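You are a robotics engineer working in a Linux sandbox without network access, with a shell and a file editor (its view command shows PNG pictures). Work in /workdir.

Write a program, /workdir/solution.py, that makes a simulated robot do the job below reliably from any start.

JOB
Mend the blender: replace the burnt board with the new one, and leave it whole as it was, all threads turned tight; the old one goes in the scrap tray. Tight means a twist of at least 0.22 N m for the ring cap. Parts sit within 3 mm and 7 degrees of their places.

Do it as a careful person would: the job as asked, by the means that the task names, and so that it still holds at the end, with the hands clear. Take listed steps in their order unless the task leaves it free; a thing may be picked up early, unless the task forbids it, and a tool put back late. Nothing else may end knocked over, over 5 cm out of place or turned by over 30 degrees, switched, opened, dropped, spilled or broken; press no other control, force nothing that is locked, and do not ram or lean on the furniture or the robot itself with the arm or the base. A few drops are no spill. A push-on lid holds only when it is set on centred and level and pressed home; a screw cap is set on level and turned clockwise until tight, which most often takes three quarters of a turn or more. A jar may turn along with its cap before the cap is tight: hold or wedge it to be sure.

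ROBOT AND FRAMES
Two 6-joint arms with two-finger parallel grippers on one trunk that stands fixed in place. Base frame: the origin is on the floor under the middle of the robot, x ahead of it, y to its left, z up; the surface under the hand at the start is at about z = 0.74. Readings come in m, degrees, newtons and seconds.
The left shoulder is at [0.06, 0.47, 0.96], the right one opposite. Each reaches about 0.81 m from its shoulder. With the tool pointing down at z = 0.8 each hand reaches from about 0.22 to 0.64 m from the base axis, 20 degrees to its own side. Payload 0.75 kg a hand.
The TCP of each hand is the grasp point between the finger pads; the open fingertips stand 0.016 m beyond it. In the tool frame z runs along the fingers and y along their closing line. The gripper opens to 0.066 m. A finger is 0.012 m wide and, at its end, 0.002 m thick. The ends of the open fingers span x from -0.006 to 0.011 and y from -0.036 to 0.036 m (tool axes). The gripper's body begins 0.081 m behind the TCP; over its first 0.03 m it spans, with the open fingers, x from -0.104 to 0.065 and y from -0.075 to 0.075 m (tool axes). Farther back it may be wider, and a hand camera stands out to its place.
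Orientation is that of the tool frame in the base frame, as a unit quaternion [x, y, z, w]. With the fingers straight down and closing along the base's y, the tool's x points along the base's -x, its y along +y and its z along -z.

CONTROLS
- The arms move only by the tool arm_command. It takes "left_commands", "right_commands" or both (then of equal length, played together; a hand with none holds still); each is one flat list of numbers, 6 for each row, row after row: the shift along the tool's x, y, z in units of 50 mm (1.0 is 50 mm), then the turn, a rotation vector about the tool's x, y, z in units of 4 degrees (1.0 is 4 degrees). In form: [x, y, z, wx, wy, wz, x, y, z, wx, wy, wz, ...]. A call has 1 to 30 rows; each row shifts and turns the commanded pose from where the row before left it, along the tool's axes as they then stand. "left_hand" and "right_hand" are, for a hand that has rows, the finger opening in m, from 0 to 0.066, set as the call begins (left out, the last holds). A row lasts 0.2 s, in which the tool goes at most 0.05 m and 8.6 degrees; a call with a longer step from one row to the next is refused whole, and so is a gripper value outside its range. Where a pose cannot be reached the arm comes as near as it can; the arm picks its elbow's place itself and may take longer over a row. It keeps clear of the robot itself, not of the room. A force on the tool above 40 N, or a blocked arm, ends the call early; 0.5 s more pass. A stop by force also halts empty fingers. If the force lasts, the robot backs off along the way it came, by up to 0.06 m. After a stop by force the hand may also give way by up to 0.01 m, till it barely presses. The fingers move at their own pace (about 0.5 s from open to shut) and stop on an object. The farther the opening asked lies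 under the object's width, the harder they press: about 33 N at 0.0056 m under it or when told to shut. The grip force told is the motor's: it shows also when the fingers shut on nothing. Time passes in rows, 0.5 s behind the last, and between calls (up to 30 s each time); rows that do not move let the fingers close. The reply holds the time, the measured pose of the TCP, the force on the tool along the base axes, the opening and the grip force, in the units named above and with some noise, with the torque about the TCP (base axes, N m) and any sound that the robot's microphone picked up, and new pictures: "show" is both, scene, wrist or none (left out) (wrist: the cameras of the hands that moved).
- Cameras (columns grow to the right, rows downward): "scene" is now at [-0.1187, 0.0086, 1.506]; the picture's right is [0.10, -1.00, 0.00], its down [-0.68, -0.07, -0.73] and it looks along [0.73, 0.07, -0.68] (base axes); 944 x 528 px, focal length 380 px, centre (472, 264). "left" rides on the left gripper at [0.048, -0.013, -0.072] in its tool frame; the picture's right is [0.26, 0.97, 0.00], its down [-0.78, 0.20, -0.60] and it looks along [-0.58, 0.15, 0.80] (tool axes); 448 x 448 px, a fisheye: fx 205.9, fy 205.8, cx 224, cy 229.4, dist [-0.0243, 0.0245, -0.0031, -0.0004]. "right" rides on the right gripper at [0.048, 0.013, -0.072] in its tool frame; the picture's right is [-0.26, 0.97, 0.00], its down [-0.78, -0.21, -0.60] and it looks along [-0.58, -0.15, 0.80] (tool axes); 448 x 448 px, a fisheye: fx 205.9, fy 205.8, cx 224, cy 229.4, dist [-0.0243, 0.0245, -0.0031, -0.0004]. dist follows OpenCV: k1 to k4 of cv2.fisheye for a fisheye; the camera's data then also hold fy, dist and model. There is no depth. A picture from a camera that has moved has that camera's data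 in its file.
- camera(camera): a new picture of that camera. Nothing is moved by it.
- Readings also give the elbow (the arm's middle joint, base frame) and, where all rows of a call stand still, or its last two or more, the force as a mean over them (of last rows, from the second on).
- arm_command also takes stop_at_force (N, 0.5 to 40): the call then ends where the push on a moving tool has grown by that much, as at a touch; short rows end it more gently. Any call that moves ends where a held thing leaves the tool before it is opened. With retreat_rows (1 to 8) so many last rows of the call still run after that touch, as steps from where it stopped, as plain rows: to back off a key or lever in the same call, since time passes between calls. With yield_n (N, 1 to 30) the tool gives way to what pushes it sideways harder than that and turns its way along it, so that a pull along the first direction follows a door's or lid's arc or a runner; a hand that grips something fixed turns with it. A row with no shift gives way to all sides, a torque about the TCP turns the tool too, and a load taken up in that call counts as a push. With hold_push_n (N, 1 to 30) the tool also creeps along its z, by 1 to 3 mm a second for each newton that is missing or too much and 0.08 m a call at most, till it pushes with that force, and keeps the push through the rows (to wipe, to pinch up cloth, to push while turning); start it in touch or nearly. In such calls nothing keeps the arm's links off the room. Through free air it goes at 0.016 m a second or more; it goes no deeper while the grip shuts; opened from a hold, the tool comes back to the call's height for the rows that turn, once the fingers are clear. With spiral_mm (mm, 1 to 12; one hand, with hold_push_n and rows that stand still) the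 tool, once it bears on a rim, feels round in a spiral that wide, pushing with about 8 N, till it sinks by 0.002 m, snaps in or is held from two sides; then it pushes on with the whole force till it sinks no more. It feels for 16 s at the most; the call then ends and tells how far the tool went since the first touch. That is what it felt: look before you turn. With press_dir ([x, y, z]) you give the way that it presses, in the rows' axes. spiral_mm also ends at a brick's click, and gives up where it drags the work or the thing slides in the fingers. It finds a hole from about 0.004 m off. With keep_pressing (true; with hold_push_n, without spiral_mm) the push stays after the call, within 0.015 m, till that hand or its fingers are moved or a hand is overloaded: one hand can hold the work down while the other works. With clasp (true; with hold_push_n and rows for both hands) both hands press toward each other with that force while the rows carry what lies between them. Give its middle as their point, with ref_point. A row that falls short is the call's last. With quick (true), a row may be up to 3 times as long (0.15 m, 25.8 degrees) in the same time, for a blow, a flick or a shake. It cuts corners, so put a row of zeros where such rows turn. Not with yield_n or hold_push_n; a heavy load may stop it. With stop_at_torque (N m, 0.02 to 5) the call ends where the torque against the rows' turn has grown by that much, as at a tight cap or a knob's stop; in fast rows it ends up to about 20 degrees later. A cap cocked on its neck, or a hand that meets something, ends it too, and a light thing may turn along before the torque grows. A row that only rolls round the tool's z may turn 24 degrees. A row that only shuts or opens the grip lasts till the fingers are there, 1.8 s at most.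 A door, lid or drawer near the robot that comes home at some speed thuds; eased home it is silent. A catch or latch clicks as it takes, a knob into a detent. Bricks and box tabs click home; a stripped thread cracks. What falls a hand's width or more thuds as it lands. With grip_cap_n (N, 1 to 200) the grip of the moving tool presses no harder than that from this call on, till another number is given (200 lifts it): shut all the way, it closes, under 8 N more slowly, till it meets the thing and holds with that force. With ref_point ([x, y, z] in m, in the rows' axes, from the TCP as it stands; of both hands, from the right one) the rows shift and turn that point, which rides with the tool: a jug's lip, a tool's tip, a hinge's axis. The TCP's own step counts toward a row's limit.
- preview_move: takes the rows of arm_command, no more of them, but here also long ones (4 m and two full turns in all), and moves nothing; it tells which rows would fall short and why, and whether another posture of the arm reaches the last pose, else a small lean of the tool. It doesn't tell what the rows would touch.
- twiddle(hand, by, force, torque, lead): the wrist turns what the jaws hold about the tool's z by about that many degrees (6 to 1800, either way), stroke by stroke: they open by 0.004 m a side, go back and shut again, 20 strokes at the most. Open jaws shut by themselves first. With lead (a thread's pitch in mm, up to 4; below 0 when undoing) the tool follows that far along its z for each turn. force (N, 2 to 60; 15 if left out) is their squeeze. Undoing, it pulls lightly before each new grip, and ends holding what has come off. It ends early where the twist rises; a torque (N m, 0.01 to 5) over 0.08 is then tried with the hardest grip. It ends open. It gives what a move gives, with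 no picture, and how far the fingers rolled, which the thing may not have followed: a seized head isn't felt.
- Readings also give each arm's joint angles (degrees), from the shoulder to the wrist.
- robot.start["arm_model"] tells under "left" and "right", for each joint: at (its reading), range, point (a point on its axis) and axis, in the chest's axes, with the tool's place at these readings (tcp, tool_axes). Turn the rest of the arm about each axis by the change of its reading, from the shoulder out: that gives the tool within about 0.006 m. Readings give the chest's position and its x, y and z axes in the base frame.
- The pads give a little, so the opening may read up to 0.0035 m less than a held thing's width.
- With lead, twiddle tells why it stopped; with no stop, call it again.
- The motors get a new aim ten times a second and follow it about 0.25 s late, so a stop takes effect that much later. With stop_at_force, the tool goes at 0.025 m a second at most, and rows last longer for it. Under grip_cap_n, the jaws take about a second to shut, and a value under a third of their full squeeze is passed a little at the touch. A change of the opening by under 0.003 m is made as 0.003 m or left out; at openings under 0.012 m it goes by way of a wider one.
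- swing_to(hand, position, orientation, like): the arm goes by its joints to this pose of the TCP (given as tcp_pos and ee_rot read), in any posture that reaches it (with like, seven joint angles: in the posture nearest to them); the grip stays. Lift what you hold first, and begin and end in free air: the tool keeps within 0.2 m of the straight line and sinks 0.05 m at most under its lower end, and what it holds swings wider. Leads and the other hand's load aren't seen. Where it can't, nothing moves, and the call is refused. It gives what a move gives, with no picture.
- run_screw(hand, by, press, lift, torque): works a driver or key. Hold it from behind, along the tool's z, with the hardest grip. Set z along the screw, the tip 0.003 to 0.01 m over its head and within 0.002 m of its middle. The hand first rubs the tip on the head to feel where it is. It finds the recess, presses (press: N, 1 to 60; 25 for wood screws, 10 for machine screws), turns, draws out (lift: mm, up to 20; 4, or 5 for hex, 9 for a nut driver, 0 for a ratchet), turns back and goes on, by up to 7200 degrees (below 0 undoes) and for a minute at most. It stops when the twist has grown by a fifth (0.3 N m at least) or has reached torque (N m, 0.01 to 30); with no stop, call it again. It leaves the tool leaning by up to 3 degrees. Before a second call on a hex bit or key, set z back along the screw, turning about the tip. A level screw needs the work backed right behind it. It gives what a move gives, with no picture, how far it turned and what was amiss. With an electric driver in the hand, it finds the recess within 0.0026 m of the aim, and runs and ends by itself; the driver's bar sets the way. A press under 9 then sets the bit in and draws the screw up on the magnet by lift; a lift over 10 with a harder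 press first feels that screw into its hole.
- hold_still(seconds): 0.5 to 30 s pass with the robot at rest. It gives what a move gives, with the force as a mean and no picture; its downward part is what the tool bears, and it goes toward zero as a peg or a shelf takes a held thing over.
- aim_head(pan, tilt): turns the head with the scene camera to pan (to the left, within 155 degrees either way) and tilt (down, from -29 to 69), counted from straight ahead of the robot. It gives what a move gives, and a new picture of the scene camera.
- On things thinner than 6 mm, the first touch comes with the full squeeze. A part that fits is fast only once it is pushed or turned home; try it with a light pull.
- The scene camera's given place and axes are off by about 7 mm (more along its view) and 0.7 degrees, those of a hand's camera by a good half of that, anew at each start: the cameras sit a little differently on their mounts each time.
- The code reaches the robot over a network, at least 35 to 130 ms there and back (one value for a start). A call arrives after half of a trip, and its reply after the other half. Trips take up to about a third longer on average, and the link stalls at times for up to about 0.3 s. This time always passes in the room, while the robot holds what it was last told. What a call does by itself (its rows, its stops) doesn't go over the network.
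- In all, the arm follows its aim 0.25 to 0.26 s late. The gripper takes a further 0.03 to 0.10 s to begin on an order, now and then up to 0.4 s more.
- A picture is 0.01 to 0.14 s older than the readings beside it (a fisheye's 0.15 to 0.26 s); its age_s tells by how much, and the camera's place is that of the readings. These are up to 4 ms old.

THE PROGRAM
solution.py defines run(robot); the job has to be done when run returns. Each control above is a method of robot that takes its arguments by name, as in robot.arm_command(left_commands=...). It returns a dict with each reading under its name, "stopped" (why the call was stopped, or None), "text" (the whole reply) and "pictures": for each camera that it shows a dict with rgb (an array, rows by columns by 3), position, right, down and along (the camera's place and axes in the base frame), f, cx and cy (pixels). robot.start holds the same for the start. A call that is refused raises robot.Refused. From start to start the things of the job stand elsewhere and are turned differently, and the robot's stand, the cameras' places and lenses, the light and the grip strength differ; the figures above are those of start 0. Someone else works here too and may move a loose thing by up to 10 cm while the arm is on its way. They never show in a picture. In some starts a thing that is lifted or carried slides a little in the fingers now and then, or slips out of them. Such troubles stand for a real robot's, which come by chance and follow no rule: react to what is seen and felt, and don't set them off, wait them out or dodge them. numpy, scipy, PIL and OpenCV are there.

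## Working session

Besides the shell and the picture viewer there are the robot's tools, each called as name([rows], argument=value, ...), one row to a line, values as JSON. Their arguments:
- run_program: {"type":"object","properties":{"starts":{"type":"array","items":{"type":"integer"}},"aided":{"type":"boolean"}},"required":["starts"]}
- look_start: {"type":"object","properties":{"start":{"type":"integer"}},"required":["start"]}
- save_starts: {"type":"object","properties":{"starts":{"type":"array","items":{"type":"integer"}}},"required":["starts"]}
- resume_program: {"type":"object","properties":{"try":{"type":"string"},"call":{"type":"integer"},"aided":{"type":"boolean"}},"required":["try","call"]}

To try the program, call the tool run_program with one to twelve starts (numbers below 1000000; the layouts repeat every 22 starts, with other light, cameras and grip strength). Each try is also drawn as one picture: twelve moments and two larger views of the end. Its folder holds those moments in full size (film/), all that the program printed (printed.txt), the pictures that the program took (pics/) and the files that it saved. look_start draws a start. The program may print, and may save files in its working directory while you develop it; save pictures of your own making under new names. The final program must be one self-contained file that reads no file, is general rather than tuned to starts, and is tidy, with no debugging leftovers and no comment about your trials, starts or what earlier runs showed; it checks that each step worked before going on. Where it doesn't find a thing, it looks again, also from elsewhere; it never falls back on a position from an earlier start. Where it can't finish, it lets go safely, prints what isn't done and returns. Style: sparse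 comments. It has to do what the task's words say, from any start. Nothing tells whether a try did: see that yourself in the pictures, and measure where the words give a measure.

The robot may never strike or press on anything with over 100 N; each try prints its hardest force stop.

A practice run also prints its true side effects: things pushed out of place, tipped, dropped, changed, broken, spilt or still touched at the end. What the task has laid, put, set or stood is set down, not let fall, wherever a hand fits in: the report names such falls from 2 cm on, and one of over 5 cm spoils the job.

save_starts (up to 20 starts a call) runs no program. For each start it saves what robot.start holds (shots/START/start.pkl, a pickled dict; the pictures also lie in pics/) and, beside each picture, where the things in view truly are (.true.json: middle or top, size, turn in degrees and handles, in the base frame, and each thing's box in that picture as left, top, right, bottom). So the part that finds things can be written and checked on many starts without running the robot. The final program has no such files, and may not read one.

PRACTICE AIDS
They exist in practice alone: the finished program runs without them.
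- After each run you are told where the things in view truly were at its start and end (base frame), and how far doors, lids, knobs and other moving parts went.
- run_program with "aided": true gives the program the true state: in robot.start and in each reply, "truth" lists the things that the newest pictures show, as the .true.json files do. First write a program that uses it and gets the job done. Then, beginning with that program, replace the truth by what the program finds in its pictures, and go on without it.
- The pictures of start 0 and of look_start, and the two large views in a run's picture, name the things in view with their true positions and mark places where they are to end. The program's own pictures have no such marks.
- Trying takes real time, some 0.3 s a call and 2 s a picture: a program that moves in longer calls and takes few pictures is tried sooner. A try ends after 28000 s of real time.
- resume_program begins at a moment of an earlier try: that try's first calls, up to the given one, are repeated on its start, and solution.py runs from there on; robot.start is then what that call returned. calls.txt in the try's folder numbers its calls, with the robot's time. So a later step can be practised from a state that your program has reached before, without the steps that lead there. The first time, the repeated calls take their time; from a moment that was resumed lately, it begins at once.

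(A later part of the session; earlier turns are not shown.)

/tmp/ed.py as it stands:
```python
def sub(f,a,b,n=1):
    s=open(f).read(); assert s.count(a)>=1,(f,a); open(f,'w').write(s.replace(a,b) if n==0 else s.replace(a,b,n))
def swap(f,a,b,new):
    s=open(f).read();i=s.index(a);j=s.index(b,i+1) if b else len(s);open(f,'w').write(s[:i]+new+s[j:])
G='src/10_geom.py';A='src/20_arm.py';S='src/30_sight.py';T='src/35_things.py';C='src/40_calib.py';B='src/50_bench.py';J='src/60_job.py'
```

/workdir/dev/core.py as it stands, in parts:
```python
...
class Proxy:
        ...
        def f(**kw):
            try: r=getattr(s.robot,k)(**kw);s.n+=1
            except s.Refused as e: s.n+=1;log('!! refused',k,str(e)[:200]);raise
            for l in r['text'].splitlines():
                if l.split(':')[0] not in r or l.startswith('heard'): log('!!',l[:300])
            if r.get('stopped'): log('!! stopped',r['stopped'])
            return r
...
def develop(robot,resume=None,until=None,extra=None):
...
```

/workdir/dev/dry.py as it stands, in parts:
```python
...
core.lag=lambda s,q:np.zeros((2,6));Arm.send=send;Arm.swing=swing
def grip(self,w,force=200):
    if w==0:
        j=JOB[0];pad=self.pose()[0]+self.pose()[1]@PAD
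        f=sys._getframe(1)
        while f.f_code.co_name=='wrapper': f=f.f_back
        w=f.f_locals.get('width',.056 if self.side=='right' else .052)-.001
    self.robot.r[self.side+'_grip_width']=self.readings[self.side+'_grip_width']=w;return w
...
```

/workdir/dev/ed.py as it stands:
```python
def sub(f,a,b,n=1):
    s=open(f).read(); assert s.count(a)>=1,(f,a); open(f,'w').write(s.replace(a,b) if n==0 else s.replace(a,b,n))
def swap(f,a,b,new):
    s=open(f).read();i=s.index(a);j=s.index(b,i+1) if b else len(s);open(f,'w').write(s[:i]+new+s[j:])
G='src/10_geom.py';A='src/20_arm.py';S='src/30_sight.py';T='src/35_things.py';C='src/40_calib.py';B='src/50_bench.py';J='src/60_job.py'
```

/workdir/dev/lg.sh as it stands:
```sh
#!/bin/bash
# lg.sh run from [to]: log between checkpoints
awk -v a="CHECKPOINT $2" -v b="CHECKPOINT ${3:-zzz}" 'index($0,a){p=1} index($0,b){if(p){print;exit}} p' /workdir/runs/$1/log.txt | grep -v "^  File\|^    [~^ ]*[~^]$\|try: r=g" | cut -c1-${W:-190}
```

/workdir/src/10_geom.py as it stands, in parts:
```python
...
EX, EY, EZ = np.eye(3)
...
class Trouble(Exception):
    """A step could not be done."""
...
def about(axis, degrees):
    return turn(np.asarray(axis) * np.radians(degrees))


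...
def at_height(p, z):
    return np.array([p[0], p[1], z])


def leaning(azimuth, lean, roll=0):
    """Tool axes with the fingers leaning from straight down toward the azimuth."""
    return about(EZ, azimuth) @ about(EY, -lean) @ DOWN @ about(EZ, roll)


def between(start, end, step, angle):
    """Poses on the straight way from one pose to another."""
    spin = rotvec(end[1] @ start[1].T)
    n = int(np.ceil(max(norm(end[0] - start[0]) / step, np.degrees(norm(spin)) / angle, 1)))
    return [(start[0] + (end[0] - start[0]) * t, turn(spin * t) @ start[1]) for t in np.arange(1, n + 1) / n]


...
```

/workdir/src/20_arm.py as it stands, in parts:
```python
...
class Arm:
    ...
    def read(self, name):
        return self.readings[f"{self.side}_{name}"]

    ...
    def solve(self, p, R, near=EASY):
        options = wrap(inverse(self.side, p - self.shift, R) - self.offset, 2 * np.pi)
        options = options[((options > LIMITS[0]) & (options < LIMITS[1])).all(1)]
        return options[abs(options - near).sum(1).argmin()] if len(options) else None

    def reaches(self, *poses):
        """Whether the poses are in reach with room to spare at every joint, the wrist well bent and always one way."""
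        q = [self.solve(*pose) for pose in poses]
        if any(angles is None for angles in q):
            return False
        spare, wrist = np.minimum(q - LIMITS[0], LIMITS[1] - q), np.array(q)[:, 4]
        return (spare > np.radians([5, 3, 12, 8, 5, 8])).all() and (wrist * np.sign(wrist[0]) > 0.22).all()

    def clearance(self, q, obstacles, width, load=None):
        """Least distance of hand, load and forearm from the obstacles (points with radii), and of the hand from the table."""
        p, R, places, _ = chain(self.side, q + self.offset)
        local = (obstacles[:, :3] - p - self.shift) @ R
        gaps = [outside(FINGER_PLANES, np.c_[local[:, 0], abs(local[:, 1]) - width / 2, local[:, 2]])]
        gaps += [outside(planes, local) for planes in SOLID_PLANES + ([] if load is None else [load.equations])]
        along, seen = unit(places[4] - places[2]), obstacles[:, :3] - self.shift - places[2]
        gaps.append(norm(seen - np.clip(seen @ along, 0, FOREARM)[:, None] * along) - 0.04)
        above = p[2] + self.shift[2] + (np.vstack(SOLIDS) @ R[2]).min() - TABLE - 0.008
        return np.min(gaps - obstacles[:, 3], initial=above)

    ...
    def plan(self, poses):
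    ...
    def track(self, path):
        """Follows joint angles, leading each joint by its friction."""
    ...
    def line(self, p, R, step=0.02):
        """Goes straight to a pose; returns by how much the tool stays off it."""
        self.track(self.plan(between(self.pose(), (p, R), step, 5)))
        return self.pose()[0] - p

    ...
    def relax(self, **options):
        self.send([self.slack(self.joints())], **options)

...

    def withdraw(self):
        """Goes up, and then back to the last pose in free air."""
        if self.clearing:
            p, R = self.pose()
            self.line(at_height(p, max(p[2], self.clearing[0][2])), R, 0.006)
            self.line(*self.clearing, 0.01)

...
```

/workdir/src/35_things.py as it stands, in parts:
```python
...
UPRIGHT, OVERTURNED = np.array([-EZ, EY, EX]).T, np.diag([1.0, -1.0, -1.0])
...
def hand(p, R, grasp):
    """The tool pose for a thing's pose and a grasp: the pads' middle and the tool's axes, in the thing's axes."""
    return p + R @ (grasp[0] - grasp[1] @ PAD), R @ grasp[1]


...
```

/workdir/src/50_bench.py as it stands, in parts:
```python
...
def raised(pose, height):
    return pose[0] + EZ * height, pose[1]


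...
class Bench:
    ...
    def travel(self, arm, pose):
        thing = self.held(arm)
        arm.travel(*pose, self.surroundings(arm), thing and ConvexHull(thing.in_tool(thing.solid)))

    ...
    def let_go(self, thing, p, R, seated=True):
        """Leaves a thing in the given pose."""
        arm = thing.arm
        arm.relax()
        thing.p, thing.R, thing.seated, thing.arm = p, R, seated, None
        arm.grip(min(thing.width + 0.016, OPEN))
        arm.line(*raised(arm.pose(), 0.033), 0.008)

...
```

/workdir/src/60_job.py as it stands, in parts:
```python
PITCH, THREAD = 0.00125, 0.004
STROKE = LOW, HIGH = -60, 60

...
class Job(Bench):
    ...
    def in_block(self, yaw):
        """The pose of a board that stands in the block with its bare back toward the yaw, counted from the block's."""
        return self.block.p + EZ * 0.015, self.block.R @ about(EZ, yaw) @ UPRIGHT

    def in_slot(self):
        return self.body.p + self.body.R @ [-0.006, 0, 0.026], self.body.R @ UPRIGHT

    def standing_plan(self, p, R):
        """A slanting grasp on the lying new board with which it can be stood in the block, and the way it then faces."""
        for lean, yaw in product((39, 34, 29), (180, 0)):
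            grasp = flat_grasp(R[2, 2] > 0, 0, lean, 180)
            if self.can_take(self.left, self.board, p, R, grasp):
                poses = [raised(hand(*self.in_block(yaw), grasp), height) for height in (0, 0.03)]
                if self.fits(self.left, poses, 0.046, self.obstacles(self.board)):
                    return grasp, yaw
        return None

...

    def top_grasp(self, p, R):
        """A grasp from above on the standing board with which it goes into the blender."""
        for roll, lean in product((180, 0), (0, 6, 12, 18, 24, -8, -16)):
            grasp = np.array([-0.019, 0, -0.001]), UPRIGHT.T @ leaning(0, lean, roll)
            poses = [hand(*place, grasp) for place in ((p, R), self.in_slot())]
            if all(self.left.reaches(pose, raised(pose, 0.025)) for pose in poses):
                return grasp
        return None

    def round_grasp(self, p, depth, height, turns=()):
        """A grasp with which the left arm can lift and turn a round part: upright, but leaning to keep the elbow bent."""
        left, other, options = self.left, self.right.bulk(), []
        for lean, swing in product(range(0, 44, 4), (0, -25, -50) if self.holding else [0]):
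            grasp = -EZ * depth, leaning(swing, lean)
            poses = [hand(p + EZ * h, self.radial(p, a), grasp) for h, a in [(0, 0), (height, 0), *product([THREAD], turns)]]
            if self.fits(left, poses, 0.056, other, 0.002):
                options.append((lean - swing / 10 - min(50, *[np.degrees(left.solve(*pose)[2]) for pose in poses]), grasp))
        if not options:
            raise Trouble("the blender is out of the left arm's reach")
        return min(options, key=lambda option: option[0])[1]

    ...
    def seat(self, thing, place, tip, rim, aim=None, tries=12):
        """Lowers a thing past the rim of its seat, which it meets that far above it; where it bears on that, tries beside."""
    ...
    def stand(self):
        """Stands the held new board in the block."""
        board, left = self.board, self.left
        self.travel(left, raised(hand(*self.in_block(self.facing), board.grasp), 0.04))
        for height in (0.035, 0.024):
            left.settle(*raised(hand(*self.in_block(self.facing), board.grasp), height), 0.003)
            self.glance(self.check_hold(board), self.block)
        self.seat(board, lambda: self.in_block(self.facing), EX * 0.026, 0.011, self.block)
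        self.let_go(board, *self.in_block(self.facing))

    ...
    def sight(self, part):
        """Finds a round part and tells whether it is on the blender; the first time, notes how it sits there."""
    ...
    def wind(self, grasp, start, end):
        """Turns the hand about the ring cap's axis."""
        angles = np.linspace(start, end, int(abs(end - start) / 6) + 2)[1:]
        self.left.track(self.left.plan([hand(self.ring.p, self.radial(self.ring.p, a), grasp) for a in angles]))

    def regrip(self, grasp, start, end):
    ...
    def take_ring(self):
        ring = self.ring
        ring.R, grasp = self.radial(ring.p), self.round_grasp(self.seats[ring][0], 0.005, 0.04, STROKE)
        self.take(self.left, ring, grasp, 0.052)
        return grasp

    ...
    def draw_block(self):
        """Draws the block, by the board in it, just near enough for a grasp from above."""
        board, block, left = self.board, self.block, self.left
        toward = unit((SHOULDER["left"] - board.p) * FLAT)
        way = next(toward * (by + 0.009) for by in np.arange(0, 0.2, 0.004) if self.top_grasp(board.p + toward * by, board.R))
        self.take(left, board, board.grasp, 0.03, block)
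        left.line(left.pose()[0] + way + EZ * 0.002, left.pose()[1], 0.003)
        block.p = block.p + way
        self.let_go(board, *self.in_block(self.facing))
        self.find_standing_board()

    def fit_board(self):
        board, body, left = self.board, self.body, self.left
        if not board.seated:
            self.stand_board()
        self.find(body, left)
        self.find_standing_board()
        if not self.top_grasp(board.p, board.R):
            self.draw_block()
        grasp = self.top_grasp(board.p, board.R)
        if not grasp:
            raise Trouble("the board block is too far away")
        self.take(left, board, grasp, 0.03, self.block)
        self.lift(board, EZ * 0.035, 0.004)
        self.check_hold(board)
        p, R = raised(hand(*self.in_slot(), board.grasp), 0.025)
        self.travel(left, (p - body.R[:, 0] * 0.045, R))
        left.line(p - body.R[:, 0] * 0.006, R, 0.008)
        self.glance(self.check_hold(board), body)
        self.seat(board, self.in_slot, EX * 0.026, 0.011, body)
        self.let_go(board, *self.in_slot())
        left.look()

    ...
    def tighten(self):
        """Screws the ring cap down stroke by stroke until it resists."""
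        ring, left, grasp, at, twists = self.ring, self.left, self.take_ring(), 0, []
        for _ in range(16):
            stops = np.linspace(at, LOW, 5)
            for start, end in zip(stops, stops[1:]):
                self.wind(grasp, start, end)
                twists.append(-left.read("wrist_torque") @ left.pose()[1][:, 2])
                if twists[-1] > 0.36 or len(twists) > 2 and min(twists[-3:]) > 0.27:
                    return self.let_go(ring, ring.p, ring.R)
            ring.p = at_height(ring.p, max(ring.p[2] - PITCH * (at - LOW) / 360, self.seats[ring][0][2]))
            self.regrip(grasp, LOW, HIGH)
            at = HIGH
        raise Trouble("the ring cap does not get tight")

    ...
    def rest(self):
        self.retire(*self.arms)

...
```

```bash
cd /workdir; python - <<'E'
import sys; sys.path.insert(0,'dev')
from ed import *
sub(A,"    def clearance(self",'''    def ease(self, *poses):
        """The least bend of the elbow in these poses, counted up to an ample one."""
        return min(50, *[np.degrees(self.solve(*pose)[2]) for pose in poses])

    def clearance(self''')
swap(A,"    def withdraw(","    def grip(",'''    def rise(self, z):
        """Goes straight up to a height, or as far as the arm reaches."""
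        p, R = self.pose()
        self.track(self.plan(takewhile(self.reaches, between((p, R), (at_height(p, max(z, p[2])), R), 0.007, 5))))

    def withdraw(self):
        """Goes up, and then back to the last pose in free air."""
        if self.clearing:
            self.rise(self.clearing[0][2])
            self.line(*self.clearing, 0.01)

''')
sub(B,"arm.line(*raised(arm.pose(), 0.033), 0.008)","arm.rise(arm.pose()[0][2] + 0.033)")
swap(J,"    def top_grasp(","    def round_grasp(",'''    def top_grasp(self, p, R):
        """The easiest grasp from above on the standing board with which it goes into the blender."""
        options = []
        for roll, lean in product((180, 0), range(-15, 25, 3)):
            grasp = np.array([-0.019, 0, -0.001]), UPRIGHT.T @ leaning(0, lean, roll)
            poses = [raised(hand(*place, grasp), height) for place in ((p, R), self.in_slot()) for height in (0, 0.025)]
            if self.left.reaches(*poses[:2]) and self.left.reaches(*poses[2:]):
                options.append((abs(lean) / 2 - roll - self.left.ease(*poses), grasp))
        return min(options, key=lambda option: option[0])[1] if options else None

''')
sub(J,"lean - swing / 10 - min(50, *[np.degrees(left.solve(*pose)[2]) for pose in poses])","lean - swing / 10 - left.ease(*poses)")
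sub(J,"    def standing_plan(",'''    def entering(self):
        """The pose of the held board in the slot, a little aslant if the arm falls short of the upright one."""
        p, R = self.in_slot()
        for axes in [R @ about(EY, -tilt) for tilt in range(8)]:
            pose = p + (R - axes) @ TIP, axes
            if self.left.reaches(raised(hand(*pose, self.board.grasp), 0.025)):
                return pose
        raise Trouble("the slot is out of reach")

    def standing_plan(''')
sub(J,"STROKE = LOW, HIGH","TIP = EX * 0.026\nSTROKE = LOW, HIGH")
sub(J,"lambda: self.in_block(self.facing), EX * 0.026,","lambda: self.in_block(self.facing), TIP,")
sub(J,"raised(hand(*self.in_slot(), board.grasp), 0.025)\n        self.travel(left, (p - body.R[:, 0] * 0.045, R))","raised(hand(*self.entering(), board.grasp), 0.025)\n        self.travel(left, (p + body.R @ [-0.045, 0, 0.008], R))")
sub(J,"self.seat(board, self.in_slot, EX * 0.026, 0.011, body)","self.seat(board, self.entering, TIP, 0.011, body)")
sub(J,"toward * (by + 0.009)","toward * (by + 0.014)")
E
for n in 0 3 4 12 17; do timeout 280 python dev/dry.py $n | tail -3; done; grep CHECKPOINT runs/056_start4/log.txt
```

```text
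0 [0.42 0.07] [ 0.519 -0.025] 126.0 ok calls 543 t 1422 pics 100 cpu 11
3 [0.52 0.17] [0.637 0.375] 98.0 ok calls 535 t 1368 pics 98 cpu 10
4 [0.52 0.17] [0.637 0.351] -24.0 ok calls 550 t 1387 pics 101 cpu 10
12 [0.42 0.22] [0.395 0.411] 203.0 ok calls 515 t 1350 pics 94 cpu 10
17 [0.37 0.12] [ 0.364 -0.015] 259.0 ok calls 535 t 1407 pics 98 cpu 12
== CHECKPOINT scrap_burnt call 485 t 973.3 real 386 cpu 1
== CHECKPOINT fit_board call 558 t 1141.2 real 458 cpu 5
```

resume_program(try="056_start4", call=558, aided=true)

```text
start 4: the program ran to its end; ended at 1724 s after 336 calls; force stops 0; side effects: rw cap is still touched; picture: runs/057_start4/film.png
truly, at the start (base frame, m): new board middle [0.637, 0.351, 0.75], turned -114.0 degrees; handle shell middle [0.52, 0.17, 0.903], turned -90.0 degrees; ring cap middle [0.52, 0.17, 0.947], turned -90.0 degrees; top knob middle [0.52, 0.17, 0.96], turned -90.0 degrees; scrap tray top [0.56, -0.13, 0.744], turned -90.0 degrees; blender body middle [0.52, 0.17, 0.854], turned -90.0 degrees
truly, at the end (base frame, m): handle shell middle [0.521, 0.171, 0.904], turned -90.0 degrees; ring cap middle [0.521, 0.17, 0.951], turned 102.0 degrees; top knob middle [0.517, 0.578, 0.746], turned -44.0 degrees; burnt board middle [0.565, -0.126, 0.749], turned -116.0 degrees; scrap tray top [0.56, -0.13, 0.744], turned -90.0 degrees; blender body middle [0.52, 0.17, 0.855], turned -93.0 degrees; leaflet middle [0.778, 0.064, 0.873], turned -85.0 degrees; board block middle [0.645, 0.352, 0.748], turned -104.0 degrees; scrap tray middle [0.56, -0.13, 0.757], turned -90.0 degrees
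resuming ('056_start4', 'fit_board')
fit_ring: bad operand type for unary -: 'list'
fit_ring: bad operand type for unary -: 'list'
fit_ring: bad operand type for unary -: 'list'
fit_ring: bad operand type for unary -: 'list'
fit_ring: bad operand type for unary -: 'list'
FAILED in fit_ring Trouble('given up')
```

```bash
cd /workdir; sed -i 's/twists.append(-left.read("wrist_torque") @ left.pose()\[1\]\[:, 2\])/twists.append(-left.pose()[1][:, 2] @ left.read("wrist_torque"))/' src/60_job.py; W=175 bash dev/lg.sh 057_start4 fit_board fit_ring | grep -v "search\|  line\|travel\|grip ->\|^find ->\|  inspect [a-z]\|^ *glance [a-z]" | sed -n '18,200p'
```

```text
take -> None new board (684.6 347.1 772.1)[yaw 166.4 z [-89.9   0.1   0.1]] TRUE [0.685, 0.344, 0.771] yaw 76.0 tilt 1 z [0.745, 0.797]
line -> l (636.7 357.6 794.7) err (1.5 -1.2 0.9) F [10.5, -1.4, -6.4] Tz 0.00
let_go new board grasp (-12.3 -0.5 2.4)
let_go -> None new board (647.3 354.5 772.1)[yaw 166.5 z [-89.9   0.1   0. ]] TRUE [0.651, 0.35, 0.771] yaw 76.0 tilt 2 z [0.745, 0.797]
find board block
    pic 5
    pic 6
    refine 0.84 moved (1.0 0.1 0.4) [-0.1  0.1 -1.8]
  inspect -> True board block (649.3 353.6 757.5)[yaw -13.8 z [-0.1 -0.1 89.8]] TRUE [0.646, 0.351, 0.748] yaw -104.0 tilt 0 z [0.74, 0.757]
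take new board (649.3 353.6 772.5)[yaw 166.2 z [-89.8   0.1   0.1]] TRUE [0.651, 0.35, 0.771] yaw 76.0 tilt 2 z [0.745, 0.797]
  pic 7
    refine 0.73 moved (0.2 -0.3 0.1) [-0.  -0.   0.1]
  glance -> None board block (649.5 353.2 757.6)[yaw -13.7 z [-0.1 -0.1 89.9]] TRUE [0.646, 0.351, 0.748] yaw -104.0 tilt 0 z [0.74, 0.757]
  lower (652.9 352.4 803.4)
  lower -> (-0.3)
take -> None new board (649.5 353.2 772.6)[yaw 166.2 z [-89.8   0.1   0.1]] TRUE [0.65, 0.35, 0.771] yaw 76.0 tilt 2 z [0.745, 0.797]
line -> l (653.9 352.5 837.9) err (-0.7 0.0 -1.2) F [-0.1, -0.2, -4.8] Tz -0.03
check_hold new board grasp (-18.5 -0.3 -1.9)
  pic 8
  refine 1.00 moved (1.0 -0.1 -0.7) [ 0.  -3.7  0.2]
  refine 0.36 moved (4.0 -0.8 -6.5) [ 0.8 -2.4  1.1]
  refine 1.00 moved (-2.2 0.7 -0.6) [  0.  -13.7   0.1]
check_hold ->  new board (648.2 353.4 804.8)[yaw 166.1 z [-85.7   0.4   4.3]] TRUE [0.648, 0.35, 0.804] yaw 76.0 tilt 3 z [0.777, 0.83] grasp (-19.2 0.2 0.3)
line -> l (509.4 171.7 955.4) err (-0.0 0.2 -0.4) F [-15.8, 9.5, -3.0] Tz 0.02
check_hold new board grasp (-19.2 0.2 0.3)
  pic 9
  refine 0.77 moved (0.6 -0.0 0.6) [-0.4  0.7 -0.3]
  refine 0.34 moved (-2.5 -0.2 -6.4) [ 0.9 -1.6  0.7]
  refine 0.29 moved (-0.1 0.0 2.5) [-0.7  2.8  0.2]
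check_hold ->  new board (512.6 172.0 927.1)[yaw 3.3 z [-88.6  -0.3   1.3]] TRUE [0.503, 0.17, 0.925] yaw -87.0 tilt 1 z [0.899, 0.951] grasp (-18.6 -0.1 -0.6)
  refine 0.82 moved (0.1 -0.3 -0.2) [-0.   0.1  0.1]
glance -> None open body (524.6 172.0 873.1)[yaw 3.2 z [-0.3 -0.1 89.7]] TRUE [0.52, 0.17, 0.854] yaw -87.0 tilt 0 z [0.746, 0.963]
seat new board grasp (-18.6 -0.1 -0.6)
  lower (515.6 171.5 929.6)
  lower -> (2.4)
seat -> None new board (512.6 172.0 927.1)[yaw 3.3 z [-88.6  -0.3   1.3]] TRUE [0.511, 0.168, 0.899] yaw -87.0 tilt 0 z [0.873, 0.925] grasp (-18.6 -0.1 -0.6)
let_go new board grasp (-18.6 -0.1 -0.6)
let_go -> None new board (518.7 171.7 899.1)[yaw 3.2 z [-89.7  -0.1  -0.3]] TRUE [0.509, 0.169, 0.899] yaw -87.0 tilt 2 z [0.873, 0.925]
pic 10
== CHECKPOINT fit_shell call 633 t 1275.1 real 113 cpu 2
find shell
    pic 11
    pic 12
    refine 0.88 moved (0.0 0.2 -1.9) [ 0. -0. -0.]
  inspect -> True shell (490.0 489.2 813.1)[yaw 2.7 z [ 0.  0. 90.]] TRUE [0.487, 0.488, 0.777] yaw -49.0 tilt 0 z [0.74, 0.815]
sits shell (-34.7 317.4 -126.4)
take shell (490.0 489.2 813.1)[yaw 2.7 z [ 0.  0. 90.]] TRUE [0.487, 0.488, 0.777] yaw -49.0 tilt 0 z [0.74, 0.815]
  pic 13
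    refine 0.90 moved (0.4 0.5 0.9) [ 0.1 -0.2  0. ]
  glance -> None shell (490.5 489.7 814.0)[yaw 2.7 z [ 0.2  0.1 89.8]] TRUE [0.487, 0.488, 0.777] yaw -49.0 tilt 0 z [0.74, 0.815]
  lower (490.7 489.7 814.1)
  lower -> (0.3)
take -> None shell (490.5 489.7 814.0)[yaw 2.7 z [ 0.2  0.1 89.8]] TRUE [0.487, 0.488, 0.778] yaw -49.0 tilt 0 z [0.74, 0.815]
line -> l (490.1 489.5 826.3) err (-0.1 0.7 -2.2) F [0.8, 0.9, -7.3] Tz 0.02
line -> l (490.0 490.2 924.1) err (1.2 0.3 -2.1) F [1.8, 0.9, -6.9] Tz -0.01
line -> l (523.7 172.3 1047.8) err (-0.3 1.5 -1.9) F [9.5, -3.8, 4.1] Tz -0.03
line -> l (524.2 172.0 1047.9) err (-0.3 0.4 -1.4) F [-12.5, 9.2, -6.5] Tz -0.02
check_hold shell grasp (-0.6 -0.2 -11.8)
  pic 14
  refine 0.78 moved (-0.5 0.5 1.7) [ 0.  -0.1  0. ]
  refine 0.78 moved (-3.7 2.5 1.4) [ 0.  -0.2  0. ]
  refine 0.40 moved (-2.7 1.4 4.9) [-0.  -0.8 -0. ]
  refine 0.11 moved (-0.4 -1.4 -1.3) [ 0. -0. -0.]
check_hold ->  shell (523.2 172.7 1049.2)[yaw -32.6 z [ 0.1  0.1 89.8]] TRUE [0.518, 0.171, 1.011] yaw -84.0 tilt 0 z [0.974, 1.049] grasp (0.1 -0.1 -13.4)
lower (524.8 171.7 938.2)
lower -> (22.3)
check_hold shell grasp (0.1 -0.1 -13.4)
  pic 15
  refine 0.82 moved (-0.2 0.3 0.3) [ 0. -0.  0.]
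  refine 0.81 moved (-3.3 2.2 0.1) [ 0.  -0.1  0. ]
  refine 0.43 moved (-2.5 1.0 3.7) [-0.  -0.7 -0. ]
  refine 0.83 moved (0.2 0.0 3.8) [ 0.  -0.2  0. ]
check_hold ->  shell (526.3 170.8 961.6)[yaw -32.5 z [-0.2  0.1 89.8]] TRUE [0.521, 0.169, 0.924] yaw -84.0 tilt 1 z [0.886, 0.962] grasp (-0.1 -0.2 -13.3)
seat shell grasp (-0.1 -0.2 -13.3)
  lower (524.7 171.7 938.4)
  lower -> (1.8)
seat -> None shell (526.3 170.8 961.6)[yaw -32.5 z [-0.2  0.1 89.8]] TRUE [0.521, 0.169, 0.904] yaw -85.0 tilt 1 z [0.866, 0.942] grasp (-0.1 -0.2 -13.3)
let_go shell grasp (-0.1 -0.2 -13.3)
let_go -> None shell (524.6 172.0 939.6)[yaw -32.7 z [ 0.  0. 90.]] TRUE [0.52, 0.17, 0.903] yaw -85.0 tilt 0 z [0.866, 0.941]
find shell
    pic 16
    pic 17
    refine 0.71 moved (-0.5 1.3 0.3) [-0.1 -0.2  0. ]
  inspect -> True shell (525.1 171.3 939.9)[yaw -32.7 z [ 0.2 -0.1 89.8]] TRUE [0.52, 0.17, 0.903] yaw -85.0 tilt 0 z [0.866, 0.941]
sits shell (0.3 -0.6 0.3)
== CHECKPOINT fit_ring call 695 t 1388.7 real 162 cpu 4
```

```bash
cd /workdir; python - <<'E'
import sys; sys.path.insert(0,'dev')
from ed import *
sub(J,"way = next(toward * (by + 0.014) for by in np.arange(0, 0.2, 0.004) if self.top_grasp(board.p + toward * by, board.R))","need = next(by for by in np.arange(0, 0.2, 0.004) if self.top_grasp(board.p + toward * by, board.R))\n        way = toward * (need + 0.009)")
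E
PX=600 python dev/ov2.py 057_start4 10: 10:new
```

```text
(no output)
```

resume_program(try="057_start4", call=695, aided=true)

```text
start 4: the program ran to its end; ended at 1944 s after 282 calls; force stops 0; side effects: none; picture: runs/058_start4/film.png
truly, at the start (base frame, m): new board middle [0.637, 0.351, 0.75], turned -114.0 degrees; handle shell middle [0.52, 0.17, 0.903], turned -90.0 degrees; ring cap middle [0.52, 0.17, 0.947], turned -90.0 degrees; top knob middle [0.52, 0.17, 0.96], turned -90.0 degrees; scrap tray top [0.56, -0.13, 0.744], turned -90.0 degrees; blender body middle [0.52, 0.17, 0.854], turned -90.0 degrees
truly, at the end (base frame, m): handle shell middle [0.52, 0.17, 0.903], turned -97.0 degrees; ring cap middle [0.52, 0.17, 0.947], turned 157.0 degrees; top knob middle [0.52, 0.17, 0.96], turned -87.0 degrees; burnt board middle [0.565, -0.126, 0.749], turned -116.0 degrees; scrap tray top [0.56, -0.13, 0.744], turned -90.0 degrees
resuming ('057_start4', 'fit_ring')
fit_knob: the knob is not where it was
DONE 1943.7 977 22
```

View /tmp/a.png

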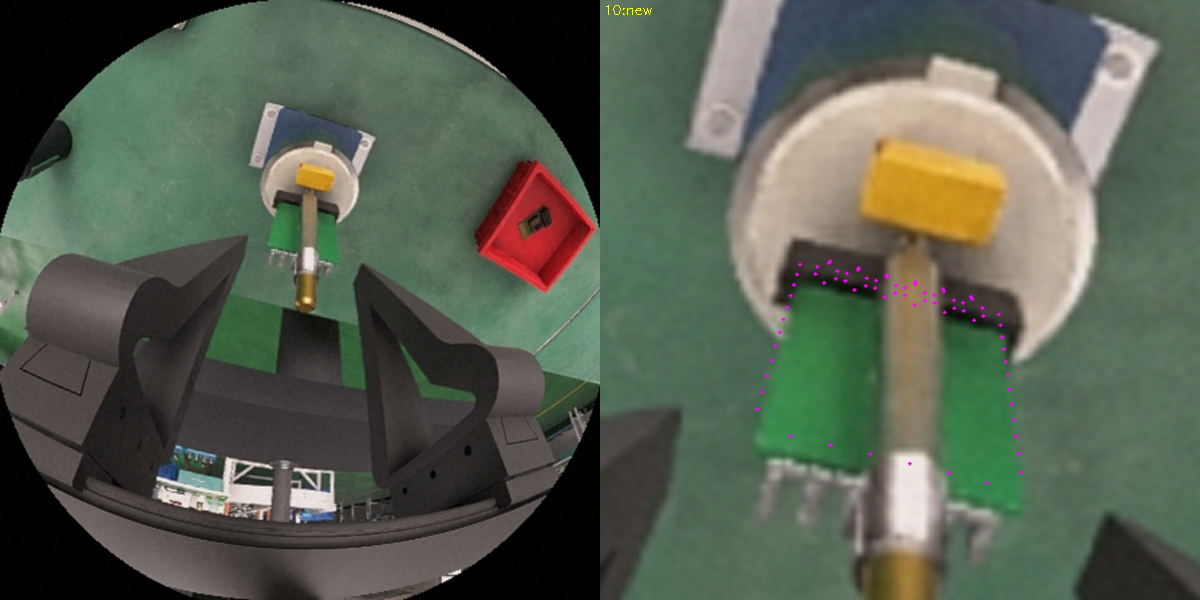

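```bash
cd /workdir; W=165 bash dev/lg.sh 058_start4 fit_ring | grep -v "search\|^ *line\|travel\|grip ->\|^find ->\|  inspect [a-z]\|^ *glance [a-z]\|pic \|refine" | awk '/^wind/{n++; if(n%6!=0 && n<34) next} {print}' | cut -c1-165
```

```text
== CHECKPOINT fit_ring call 695 t 1388.7 real 90 cpu 0
find ring cap
  inspect -> True ring cap (610.0 549.8 750.9)[yaw 8.3 z [-0. -0. 90.]] TRUE [0.606, 0.548, 0.746] yaw -144.0 tilt 0 z [0.74, 0.752]
take ring cap (610.0 549.8 750.9)[yaw 8.3 z [ 0.  0. 90.]] TRUE [0.606, 0.548, 0.746] yaw -144.0 tilt 0 z [0.74, 0.752]
  glance -> None ring cap (609.9 550.3 750.9)[yaw 8.3 z [-0.1  0.  89.9]] TRUE [0.606, 0.548, 0.746] yaw -144.0 tilt 0 z [0.74, 0.752]
  lower (611.8 550.5 757.8)
  lower -> (-0.0)
take -> None ring cap (609.9 550.3 750.9)[yaw 8.3 z [-0.1  0.  89.9]] TRUE [0.606, 0.546, 0.746] yaw -143.0 tilt 0 z [0.74, 0.752]
check_hold ring cap grasp (0.2 -2.0 -5.0)
check_hold ->  ring cap (524.1 170.8 986.6)[yaw -32.5 z [-0.2  0.1 89.8]] TRUE [0.518, 0.169, 0.982] yaw 176.0 tilt 0 z [0.975, 0.988] grasp (-0.5 -0.5 -4.6)
seat ring cap grasp (-0.5 -0.5 -4.6)
  lower (526.0 170.1 963.0)
  lower -> (-0.1)
seat -> None ring cap (524.1 170.8 986.6)[yaw -32.5 z [-0.2  0.1 89.8]] TRUE [0.52, 0.171, 0.951] yaw 176.0 tilt 0 z [0.945, 0.957] grasp (-0.5 -0.5 -4.6)
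let_go ring cap grasp (-0.5 -0.5 -4.6)
let_go -> None ring cap (525.1 171.3 955.7)[yaw -32.6 z [ 0.  0. 90.]] TRUE [0.52, 0.17, 0.951] yaw 176.0 tilt 0 z [0.945, 0.957]
find ring cap
  inspect -> True ring cap (525.5 171.9 955.9)[yaw -32.6 z [-0.2 -0.  89.8]] TRUE [0.52, 0.17, 0.951] yaw 176.0 tilt 0 z [0.945, 0.957]
take ring cap (525.5 171.9 955.9)[yaw -32.6 z [ 0.  0. 90.]] TRUE [0.52, 0.17, 0.951] yaw 176.0 tilt 0 z [0.945, 0.957]
  glance -> None ring cap (525.9 172.0 956.1)[yaw -32.6 z [-0.  -0.1 89.9]] TRUE [0.52, 0.17, 0.951] yaw 176.0 tilt 0 z [0.945, 0.957]
  lower (527.6 170.9 963.0)
  lower -> (0.5)
take -> None ring cap (525.9 172.0 956.1)[yaw -32.6 z [-0.  -0.1 89.9]] TRUE [0.52, 0.171, 0.952] yaw 176.0 tilt 0 z [0.946, 0.958]
wind -> 60 30 off (-0.1 0.1 -0.3) F [15.3, -10.7, 2.8] Tz 0.07 T6 -0.04 lag6 0.3 w 0.0493
wind -> 30 0 off (-1.1 -1.2 -1.8) F [14.2, -10.2, -0.4] Tz 0.07 T6 -0.08 lag6 0.5 w 0.0493
wind -> 0 -30 off (-1.0 -0.0 -0.7) F [-12.1, 7.0, 0.1] Tz 0.06 T6 -0.02 lag6 0.1 w 0.0493
wind -> -30 -60 off (-1.6 -3.0 1.3) F [-13.0, 6.1, -0.5] Tz 0.14 T6 -0.19 lag6 0.9 w 0.0493
wind -> -60 60 off (1.2 -0.6 0.0) F [2.6, -0.7, 2.8] Tz 0.03 T6 0.01 lag6 -0.4 w 0.0661
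wind -> -30 -60 off (-0.3 -1.8 -0.4) F [-13.8, 7.0, 0.2] Tz 0.09 T6 -0.01 lag6 0.4 w 0.0493
wind -> -60 60 off (1.2 -0.3 0.8) F [-13.9, 10.0, -3.8] Tz -0.06 T6 0.02 lag6 -0.4 w 0.0661
wind -> 60 30 off (-0.3 1.3 -1.2) F [5.5, -4.7, -0.6] Tz 0.36 T6 -0.33 lag6 1.5 w 0.0493
wind -> 30 0 off (-0.2 1.1 -1.3) F [7.8, -5.0, -0.9] Tz 0.08 T6 -0.05 lag6 0.6 w 0.0493
wind -> 0 -30 off (0.4 -0.5 -1.3) F [-13.0, 8.6, 0.1] Tz 0.09 T6 -0.04 lag6 0.2 w 0.0493
wind -> -30 -60 off (0.2 -0.3 -1.2) F [-14.7, 8.6, 0.4] Tz 0.15 T6 -0.07 lag6 0.5 w 0.0493
wind -> -60 60 off (0.5 -0.1 -0.8) F [-12.1, 9.6, -3.2] Tz -0.03 T6 -0.01 lag6 -0.2 w 0.0661
wind -> 60 30 off (0.2 -1.4 1.3) F [13.3, -10.6, 4.1] Tz 0.12 T6 -0.11 lag6 0.4 w 0.0496
wind -> 30 0 off (-1.1 -2.3 1.4) F [9.7, -6.6, 0.1] Tz 0.05 T6 -0.06 lag6 0.3 w 0.0496
wind -> 0 -30 off (-1.4 -2.6 1.2) F [-5.2, 1.0, 4.0] Tz 0.08 T6 -0.15 lag6 0.6 w 0.0496
wind -> -30 -60 off (-2.1 -2.6 0.8) F [-4.4, 0.7, 4.6] Tz 0.10 T6 -0.17 lag6 0.8 w 0.0493
wind -> -60 60 off (0.9 -0.4 -2.1) F [-9.1, 5.9, -1.9] Tz -0.06 T6 0.05 lag6 -0.0 w 0.0661
wind -> 60 30 off (-0.6 -0.4 1.0) F [14.8, -10.2, 2.1] Tz 0.07 T6 -0.04 lag6 0.2 w 0.0496
wind -> 30 0 off (-0.7 -0.7 1.1) F [9.4, -7.2, 0.1] Tz 0.05 T6 -0.05 lag6 0.4 w 0.0496
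wind -> 0 -30 off (0.2 -0.8 1.2) F [-14.5, 6.5, -1.0] Tz 0.88 T6 -0.84 lag6 3.0 w 0.0501
let_go ring cap grasp (1.9 0.1 -1.9)
let_go -> None ring cap (525.9 172.0 952.6)[yaw -32.6 z [-0.  -0.1 89.9]] TRUE [0.52, 0.17, 0.947] yaw 155.0 tilt 0 z [0.941, 0.953]
find ring cap
  inspect -> True ring cap (525.2 171.8 952.8)[yaw -32.6 z [-0.4 -0.  89.6]] TRUE [0.52, 0.17, 0.947] yaw 155.0 tilt 0 z [0.941, 0.953]
sits ring cap (-0.3 0.0 1.1)
== CHECKPOINT fit_knob call 878 t 1746.0 real 252 cpu 2
find knob
  inspect -> True knob (520.5 579.7 752.5)[yaw 13.4 z [ 0. -0. 90.]] TRUE [0.517, 0.578, 0.746] yaw -44.0 tilt 0 z [0.74, 0.753]
take knob (520.5 579.7 752.5)[yaw 13.4 z [ 0.  0. 90.]] TRUE [0.517, 0.578, 0.746] yaw -44.0 tilt 0 z [0.74, 0.753]
Traceback (most recent call last):
core.Trouble: the knob is not where it was

find knob
  inspect -> False knob (520.5 579.7 752.5)[yaw 13.4 z [ 0.  0. 90.]] TRUE [0.456, 0.638, 0.746] yaw -42.0 tilt 0 z [0.74, 0.753]
  inspect -> True knob (459.4 639.1 751.6)[yaw 13.4 z [ 0.   0.  89.9]] TRUE [0.456, 0.638, 0.746] yaw -42.0 tilt 0 z [0.74, 0.753]
take knob (459.4 639.1 751.6)[yaw 13.4 z [ 0.  0. 90.]] TRUE [0.456, 0.638, 0.746] yaw -42.0 tilt 0 z [0.74, 0.753]
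  glance -> None knob (459.8 639.6 751.9)[yaw 13.4 z [ 0. -0. 90.]] TRUE [0.456, 0.638, 0.746] yaw -42.0 tilt 0 z [0.74, 0.753]
  lower (460.9 639.8 759.9)
  lower -> (-0.6)
take -> None knob (459.8 639.6 751.9)[yaw 13.4 z [ 0. -0. 90.]] TRUE [0.457, 0.638, 0.747] yaw -42.0 tilt 0 z [0.741, 0.754]
check_hold knob grasp (1.1 -0.1 -4.1)
check_hold ->  knob (524.2 172.0 995.6)[yaw -32.7 z [ 0.2 -0.2 89.7]] TRUE [0.519, 0.17, 0.989] yaw -88.0 tilt 0 z [0.982, 0.995] grasp (1.2 -0.1 -5.9)
seat knob grasp (1.2 -0.1 -5.9)
  lower (527.0 170.5 972.0)
  lower -> (2.4)
seat -> None knob (524.2 172.0 995.6)[yaw -32.7 z [ 0.2 -0.2 89.7]] TRUE [0.522, 0.169, 0.962] yaw -88.0 tilt 1 z [0.955, 0.968] grasp (1.2 -0.1 -5.9)
let_go knob grasp (1.2 -0.1 -5.9)
let_go -> None knob (525.2 171.8 965.9)[yaw -32.7 z [ 0.  0. 90.]] TRUE [0.52, 0.17, 0.961] yaw -88.0 tilt 0 z [0.955, 0.968]
find knob
  inspect -> True knob (525.1 171.6 968.0)[yaw -32.7 z [ 0. -0. 90.]] TRUE [0.52, 0.17, 0.961] yaw -88.0 tilt 0 z [0.955, 0.968]
!! heard: snap
find knob
  inspect -> True knob (524.9 171.4 966.1)[yaw -32.7 z [ 0.  -0.1 89.9]] TRUE [0.52, 0.17, 0.96] yaw -87.0 tilt 0 z [0.954, 0.967]
sits knob (-0.3 -0.1 0.2)
== CHECKPOINT rest call 975 t 1938.5 real 336 cpu 4
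```

View /workdir/runs/058_start4/film.png

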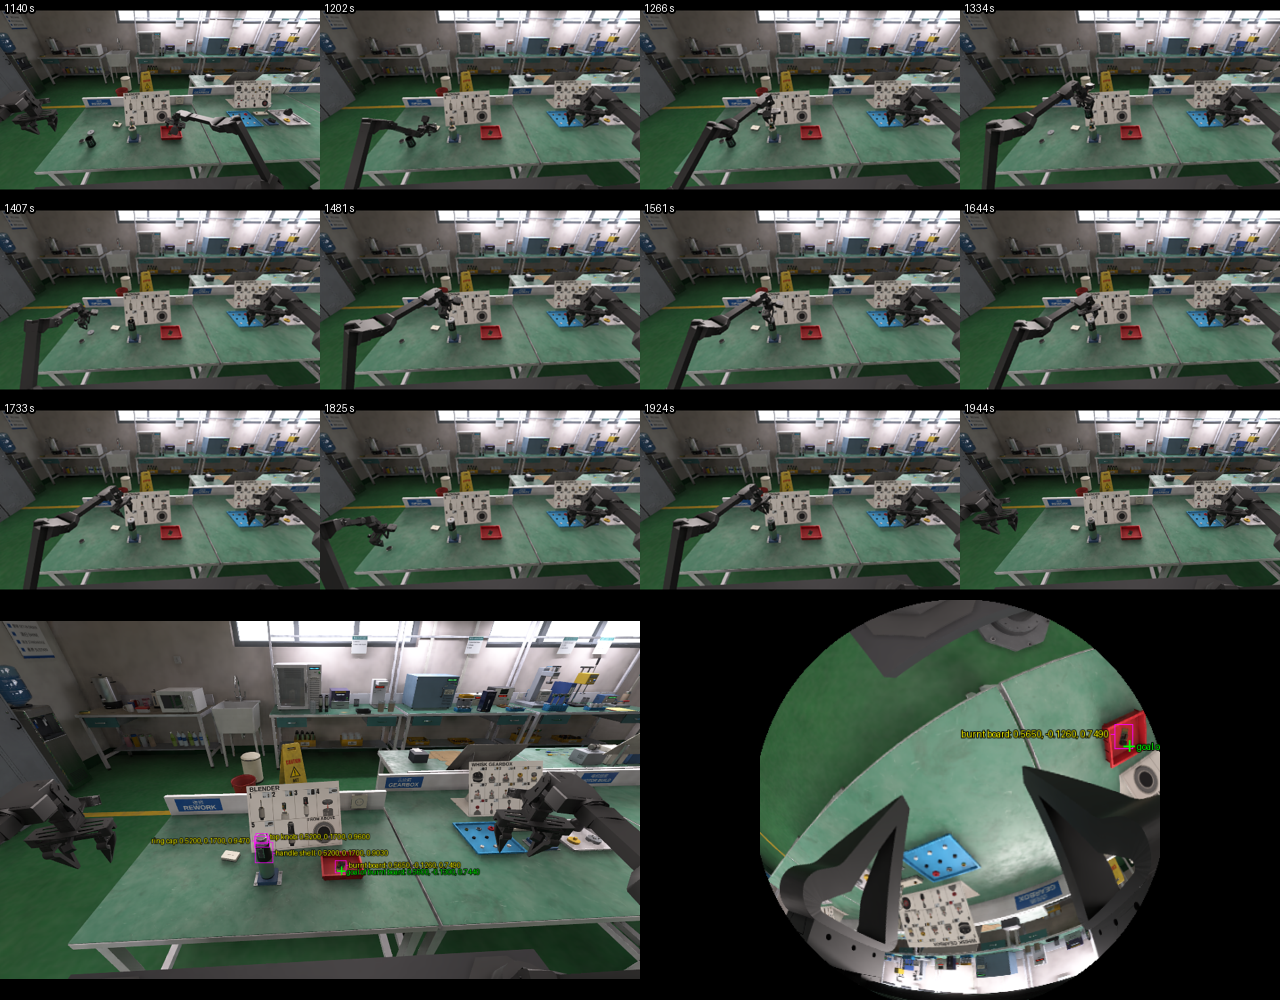

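```bash
cd /workdir; cp solution.py dev/stub.py; cat > solution.py <<'E'
import sys; sys.path.insert(0,'/workdir/dev')
from core import *
def extra(job,robot):
    left,ring=job.left,job.ring
    job.sight(ring);grasp=job.take_ring()
    def go(a,b,step):
        out=[]
        xs=np.linspace(a,b,int(abs(b-a)/step)+1)
        for s,e in zip(xs,xs[1:]):
            job.wind(grasp,s,e);T={t['name']:t['yaw'] for t in left.readings.get('truth',[]) if 'yaw' in t}
            out.append('%d:%.2f(%s,%s)'%(e,left.pose()[1][:,2]@left.read('wrist_torque'),T.get('ring cap'),T.get('handle shell')))
        print(' '.join(out),left.read('grip_force'),left.heard)
    go(0,45,3);go(45,-30,3);go(-30,-60,10)
    job.regrip(grasp,-60,60);go(60,-60,15)
    job.regrip(grasp,-60,0);go(0,-30,5);left.relax();go(-27,-21,1)
    job.let_go(ring,ring.p,ring.R);job.sight(ring);job.rest()
def run(robot): develop(robot,until='fit_knob',extra=extra)
E
```

```text
(no output)
```

resume_program(try="058_start4", call=878, aided=true)

```text
start 4: the program ran to its end; ended at 1853 s after 70 calls; force stops 0; side effects: rw cap is still touched; picture: runs/059_start4/film.png
truly, at the start (base frame, m): new board middle [0.637, 0.351, 0.75], turned -114.0 degrees; handle shell middle [0.52, 0.17, 0.903], turned -90.0 degrees; ring cap middle [0.52, 0.17, 0.947], turned -90.0 degrees; top knob middle [0.52, 0.17, 0.96], turned -90.0 degrees; scrap tray top [0.56, -0.13, 0.744], turned -90.0 degrees; blender body middle [0.52, 0.17, 0.854], turned -90.0 degrees
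truly, at the end (base frame, m): handle shell middle [0.517, 0.179, 0.904], turned -94.0 degrees; ring cap middle [0.516, 0.181, 0.948], turned 159.0 degrees; top knob middle [0.517, 0.578, 0.746], turned -44.0 degrees; burnt board middle [0.565, -0.126, 0.749], turned -116.0 degrees; scrap tray top [0.56, -0.13, 0.744], turned -90.0 degrees; blender body middle [0.518, 0.176, 0.855], turned -90.0 degrees; leaflet middle [0.778, 0.064, 0.873], turned -85.0 degrees; board block middle [0.645, 0.352, 0.748], turned -104.0 degrees; scrap tray middle [0.56, -0.13, 0.757], turned -90.0 degrees
resuming ('058_start4', 'fit_knob')
3:0.07(158.0,-95.0) 6:0.09(161.0,-92.0) 9:0.36(163.0,-91.0) 12:0.54(164.0,-91.0) 15:0.40(166.0,-91.0) 18:0.19(168.0,-91.0) 21:0.19(171.0,-91.0) 24:0.12(174.0,-91.0) 27:0.08(177.0,-91.0) 30:0.06(-180.0,-91.0) 33:0.06(-177.0,-91.0) 36:0.10(-174.0,-91.0) 39:0.08(-171.0,-91.0) 42:0.08(-168.0,-91.0) 45:0.12(-165.0,-91.0) 24.0 heard: pop
42:-0.05(-167.0,-93.0) 39:-0.04(-170.0,-96.0) 36:-0.08(-173.0,-97.0) 33:-0.08(-176.0,-97.0) 30:-0.06(-179.0,-97.0) 27:-0.10(178.0,-97.0) 24:-0.07(175.0,-97.0) 21:-0.07(172.0,-97.0) 18:-0.12(169.0,-97.0) 15:-0.13(166.0,-97.0) 12:-0.09(163.0,-97.0) 9:-0.17(160.0,-97.0) 6:-0.23(157.0,-97.0) 3:-0.45(155.0,-98.0) 0:-0.74(155.0,-98.0) -3:-0.76(155.0,-98.0) -6:-0.75(155.0,-98.0) -9:-0.67(155.0,-98.0) -12:-0.34(156.0,-97.0) -15:-0.36(156.0,-97.0) -18:-0.52(156.0,-97.0) -21:-0.57(156.0,-97.0) -24:-0.26(157.0,-96.0) -27:-0.11(157.0,-96.0) -30:-0.20(158.0,-95.0) 22.9 heard: pop
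FAILED in fit_knob Trouble('the left arm stopped: stopped in row 1 (left hand): the held thing left the tool; the commanded pose is now the measured one')
```

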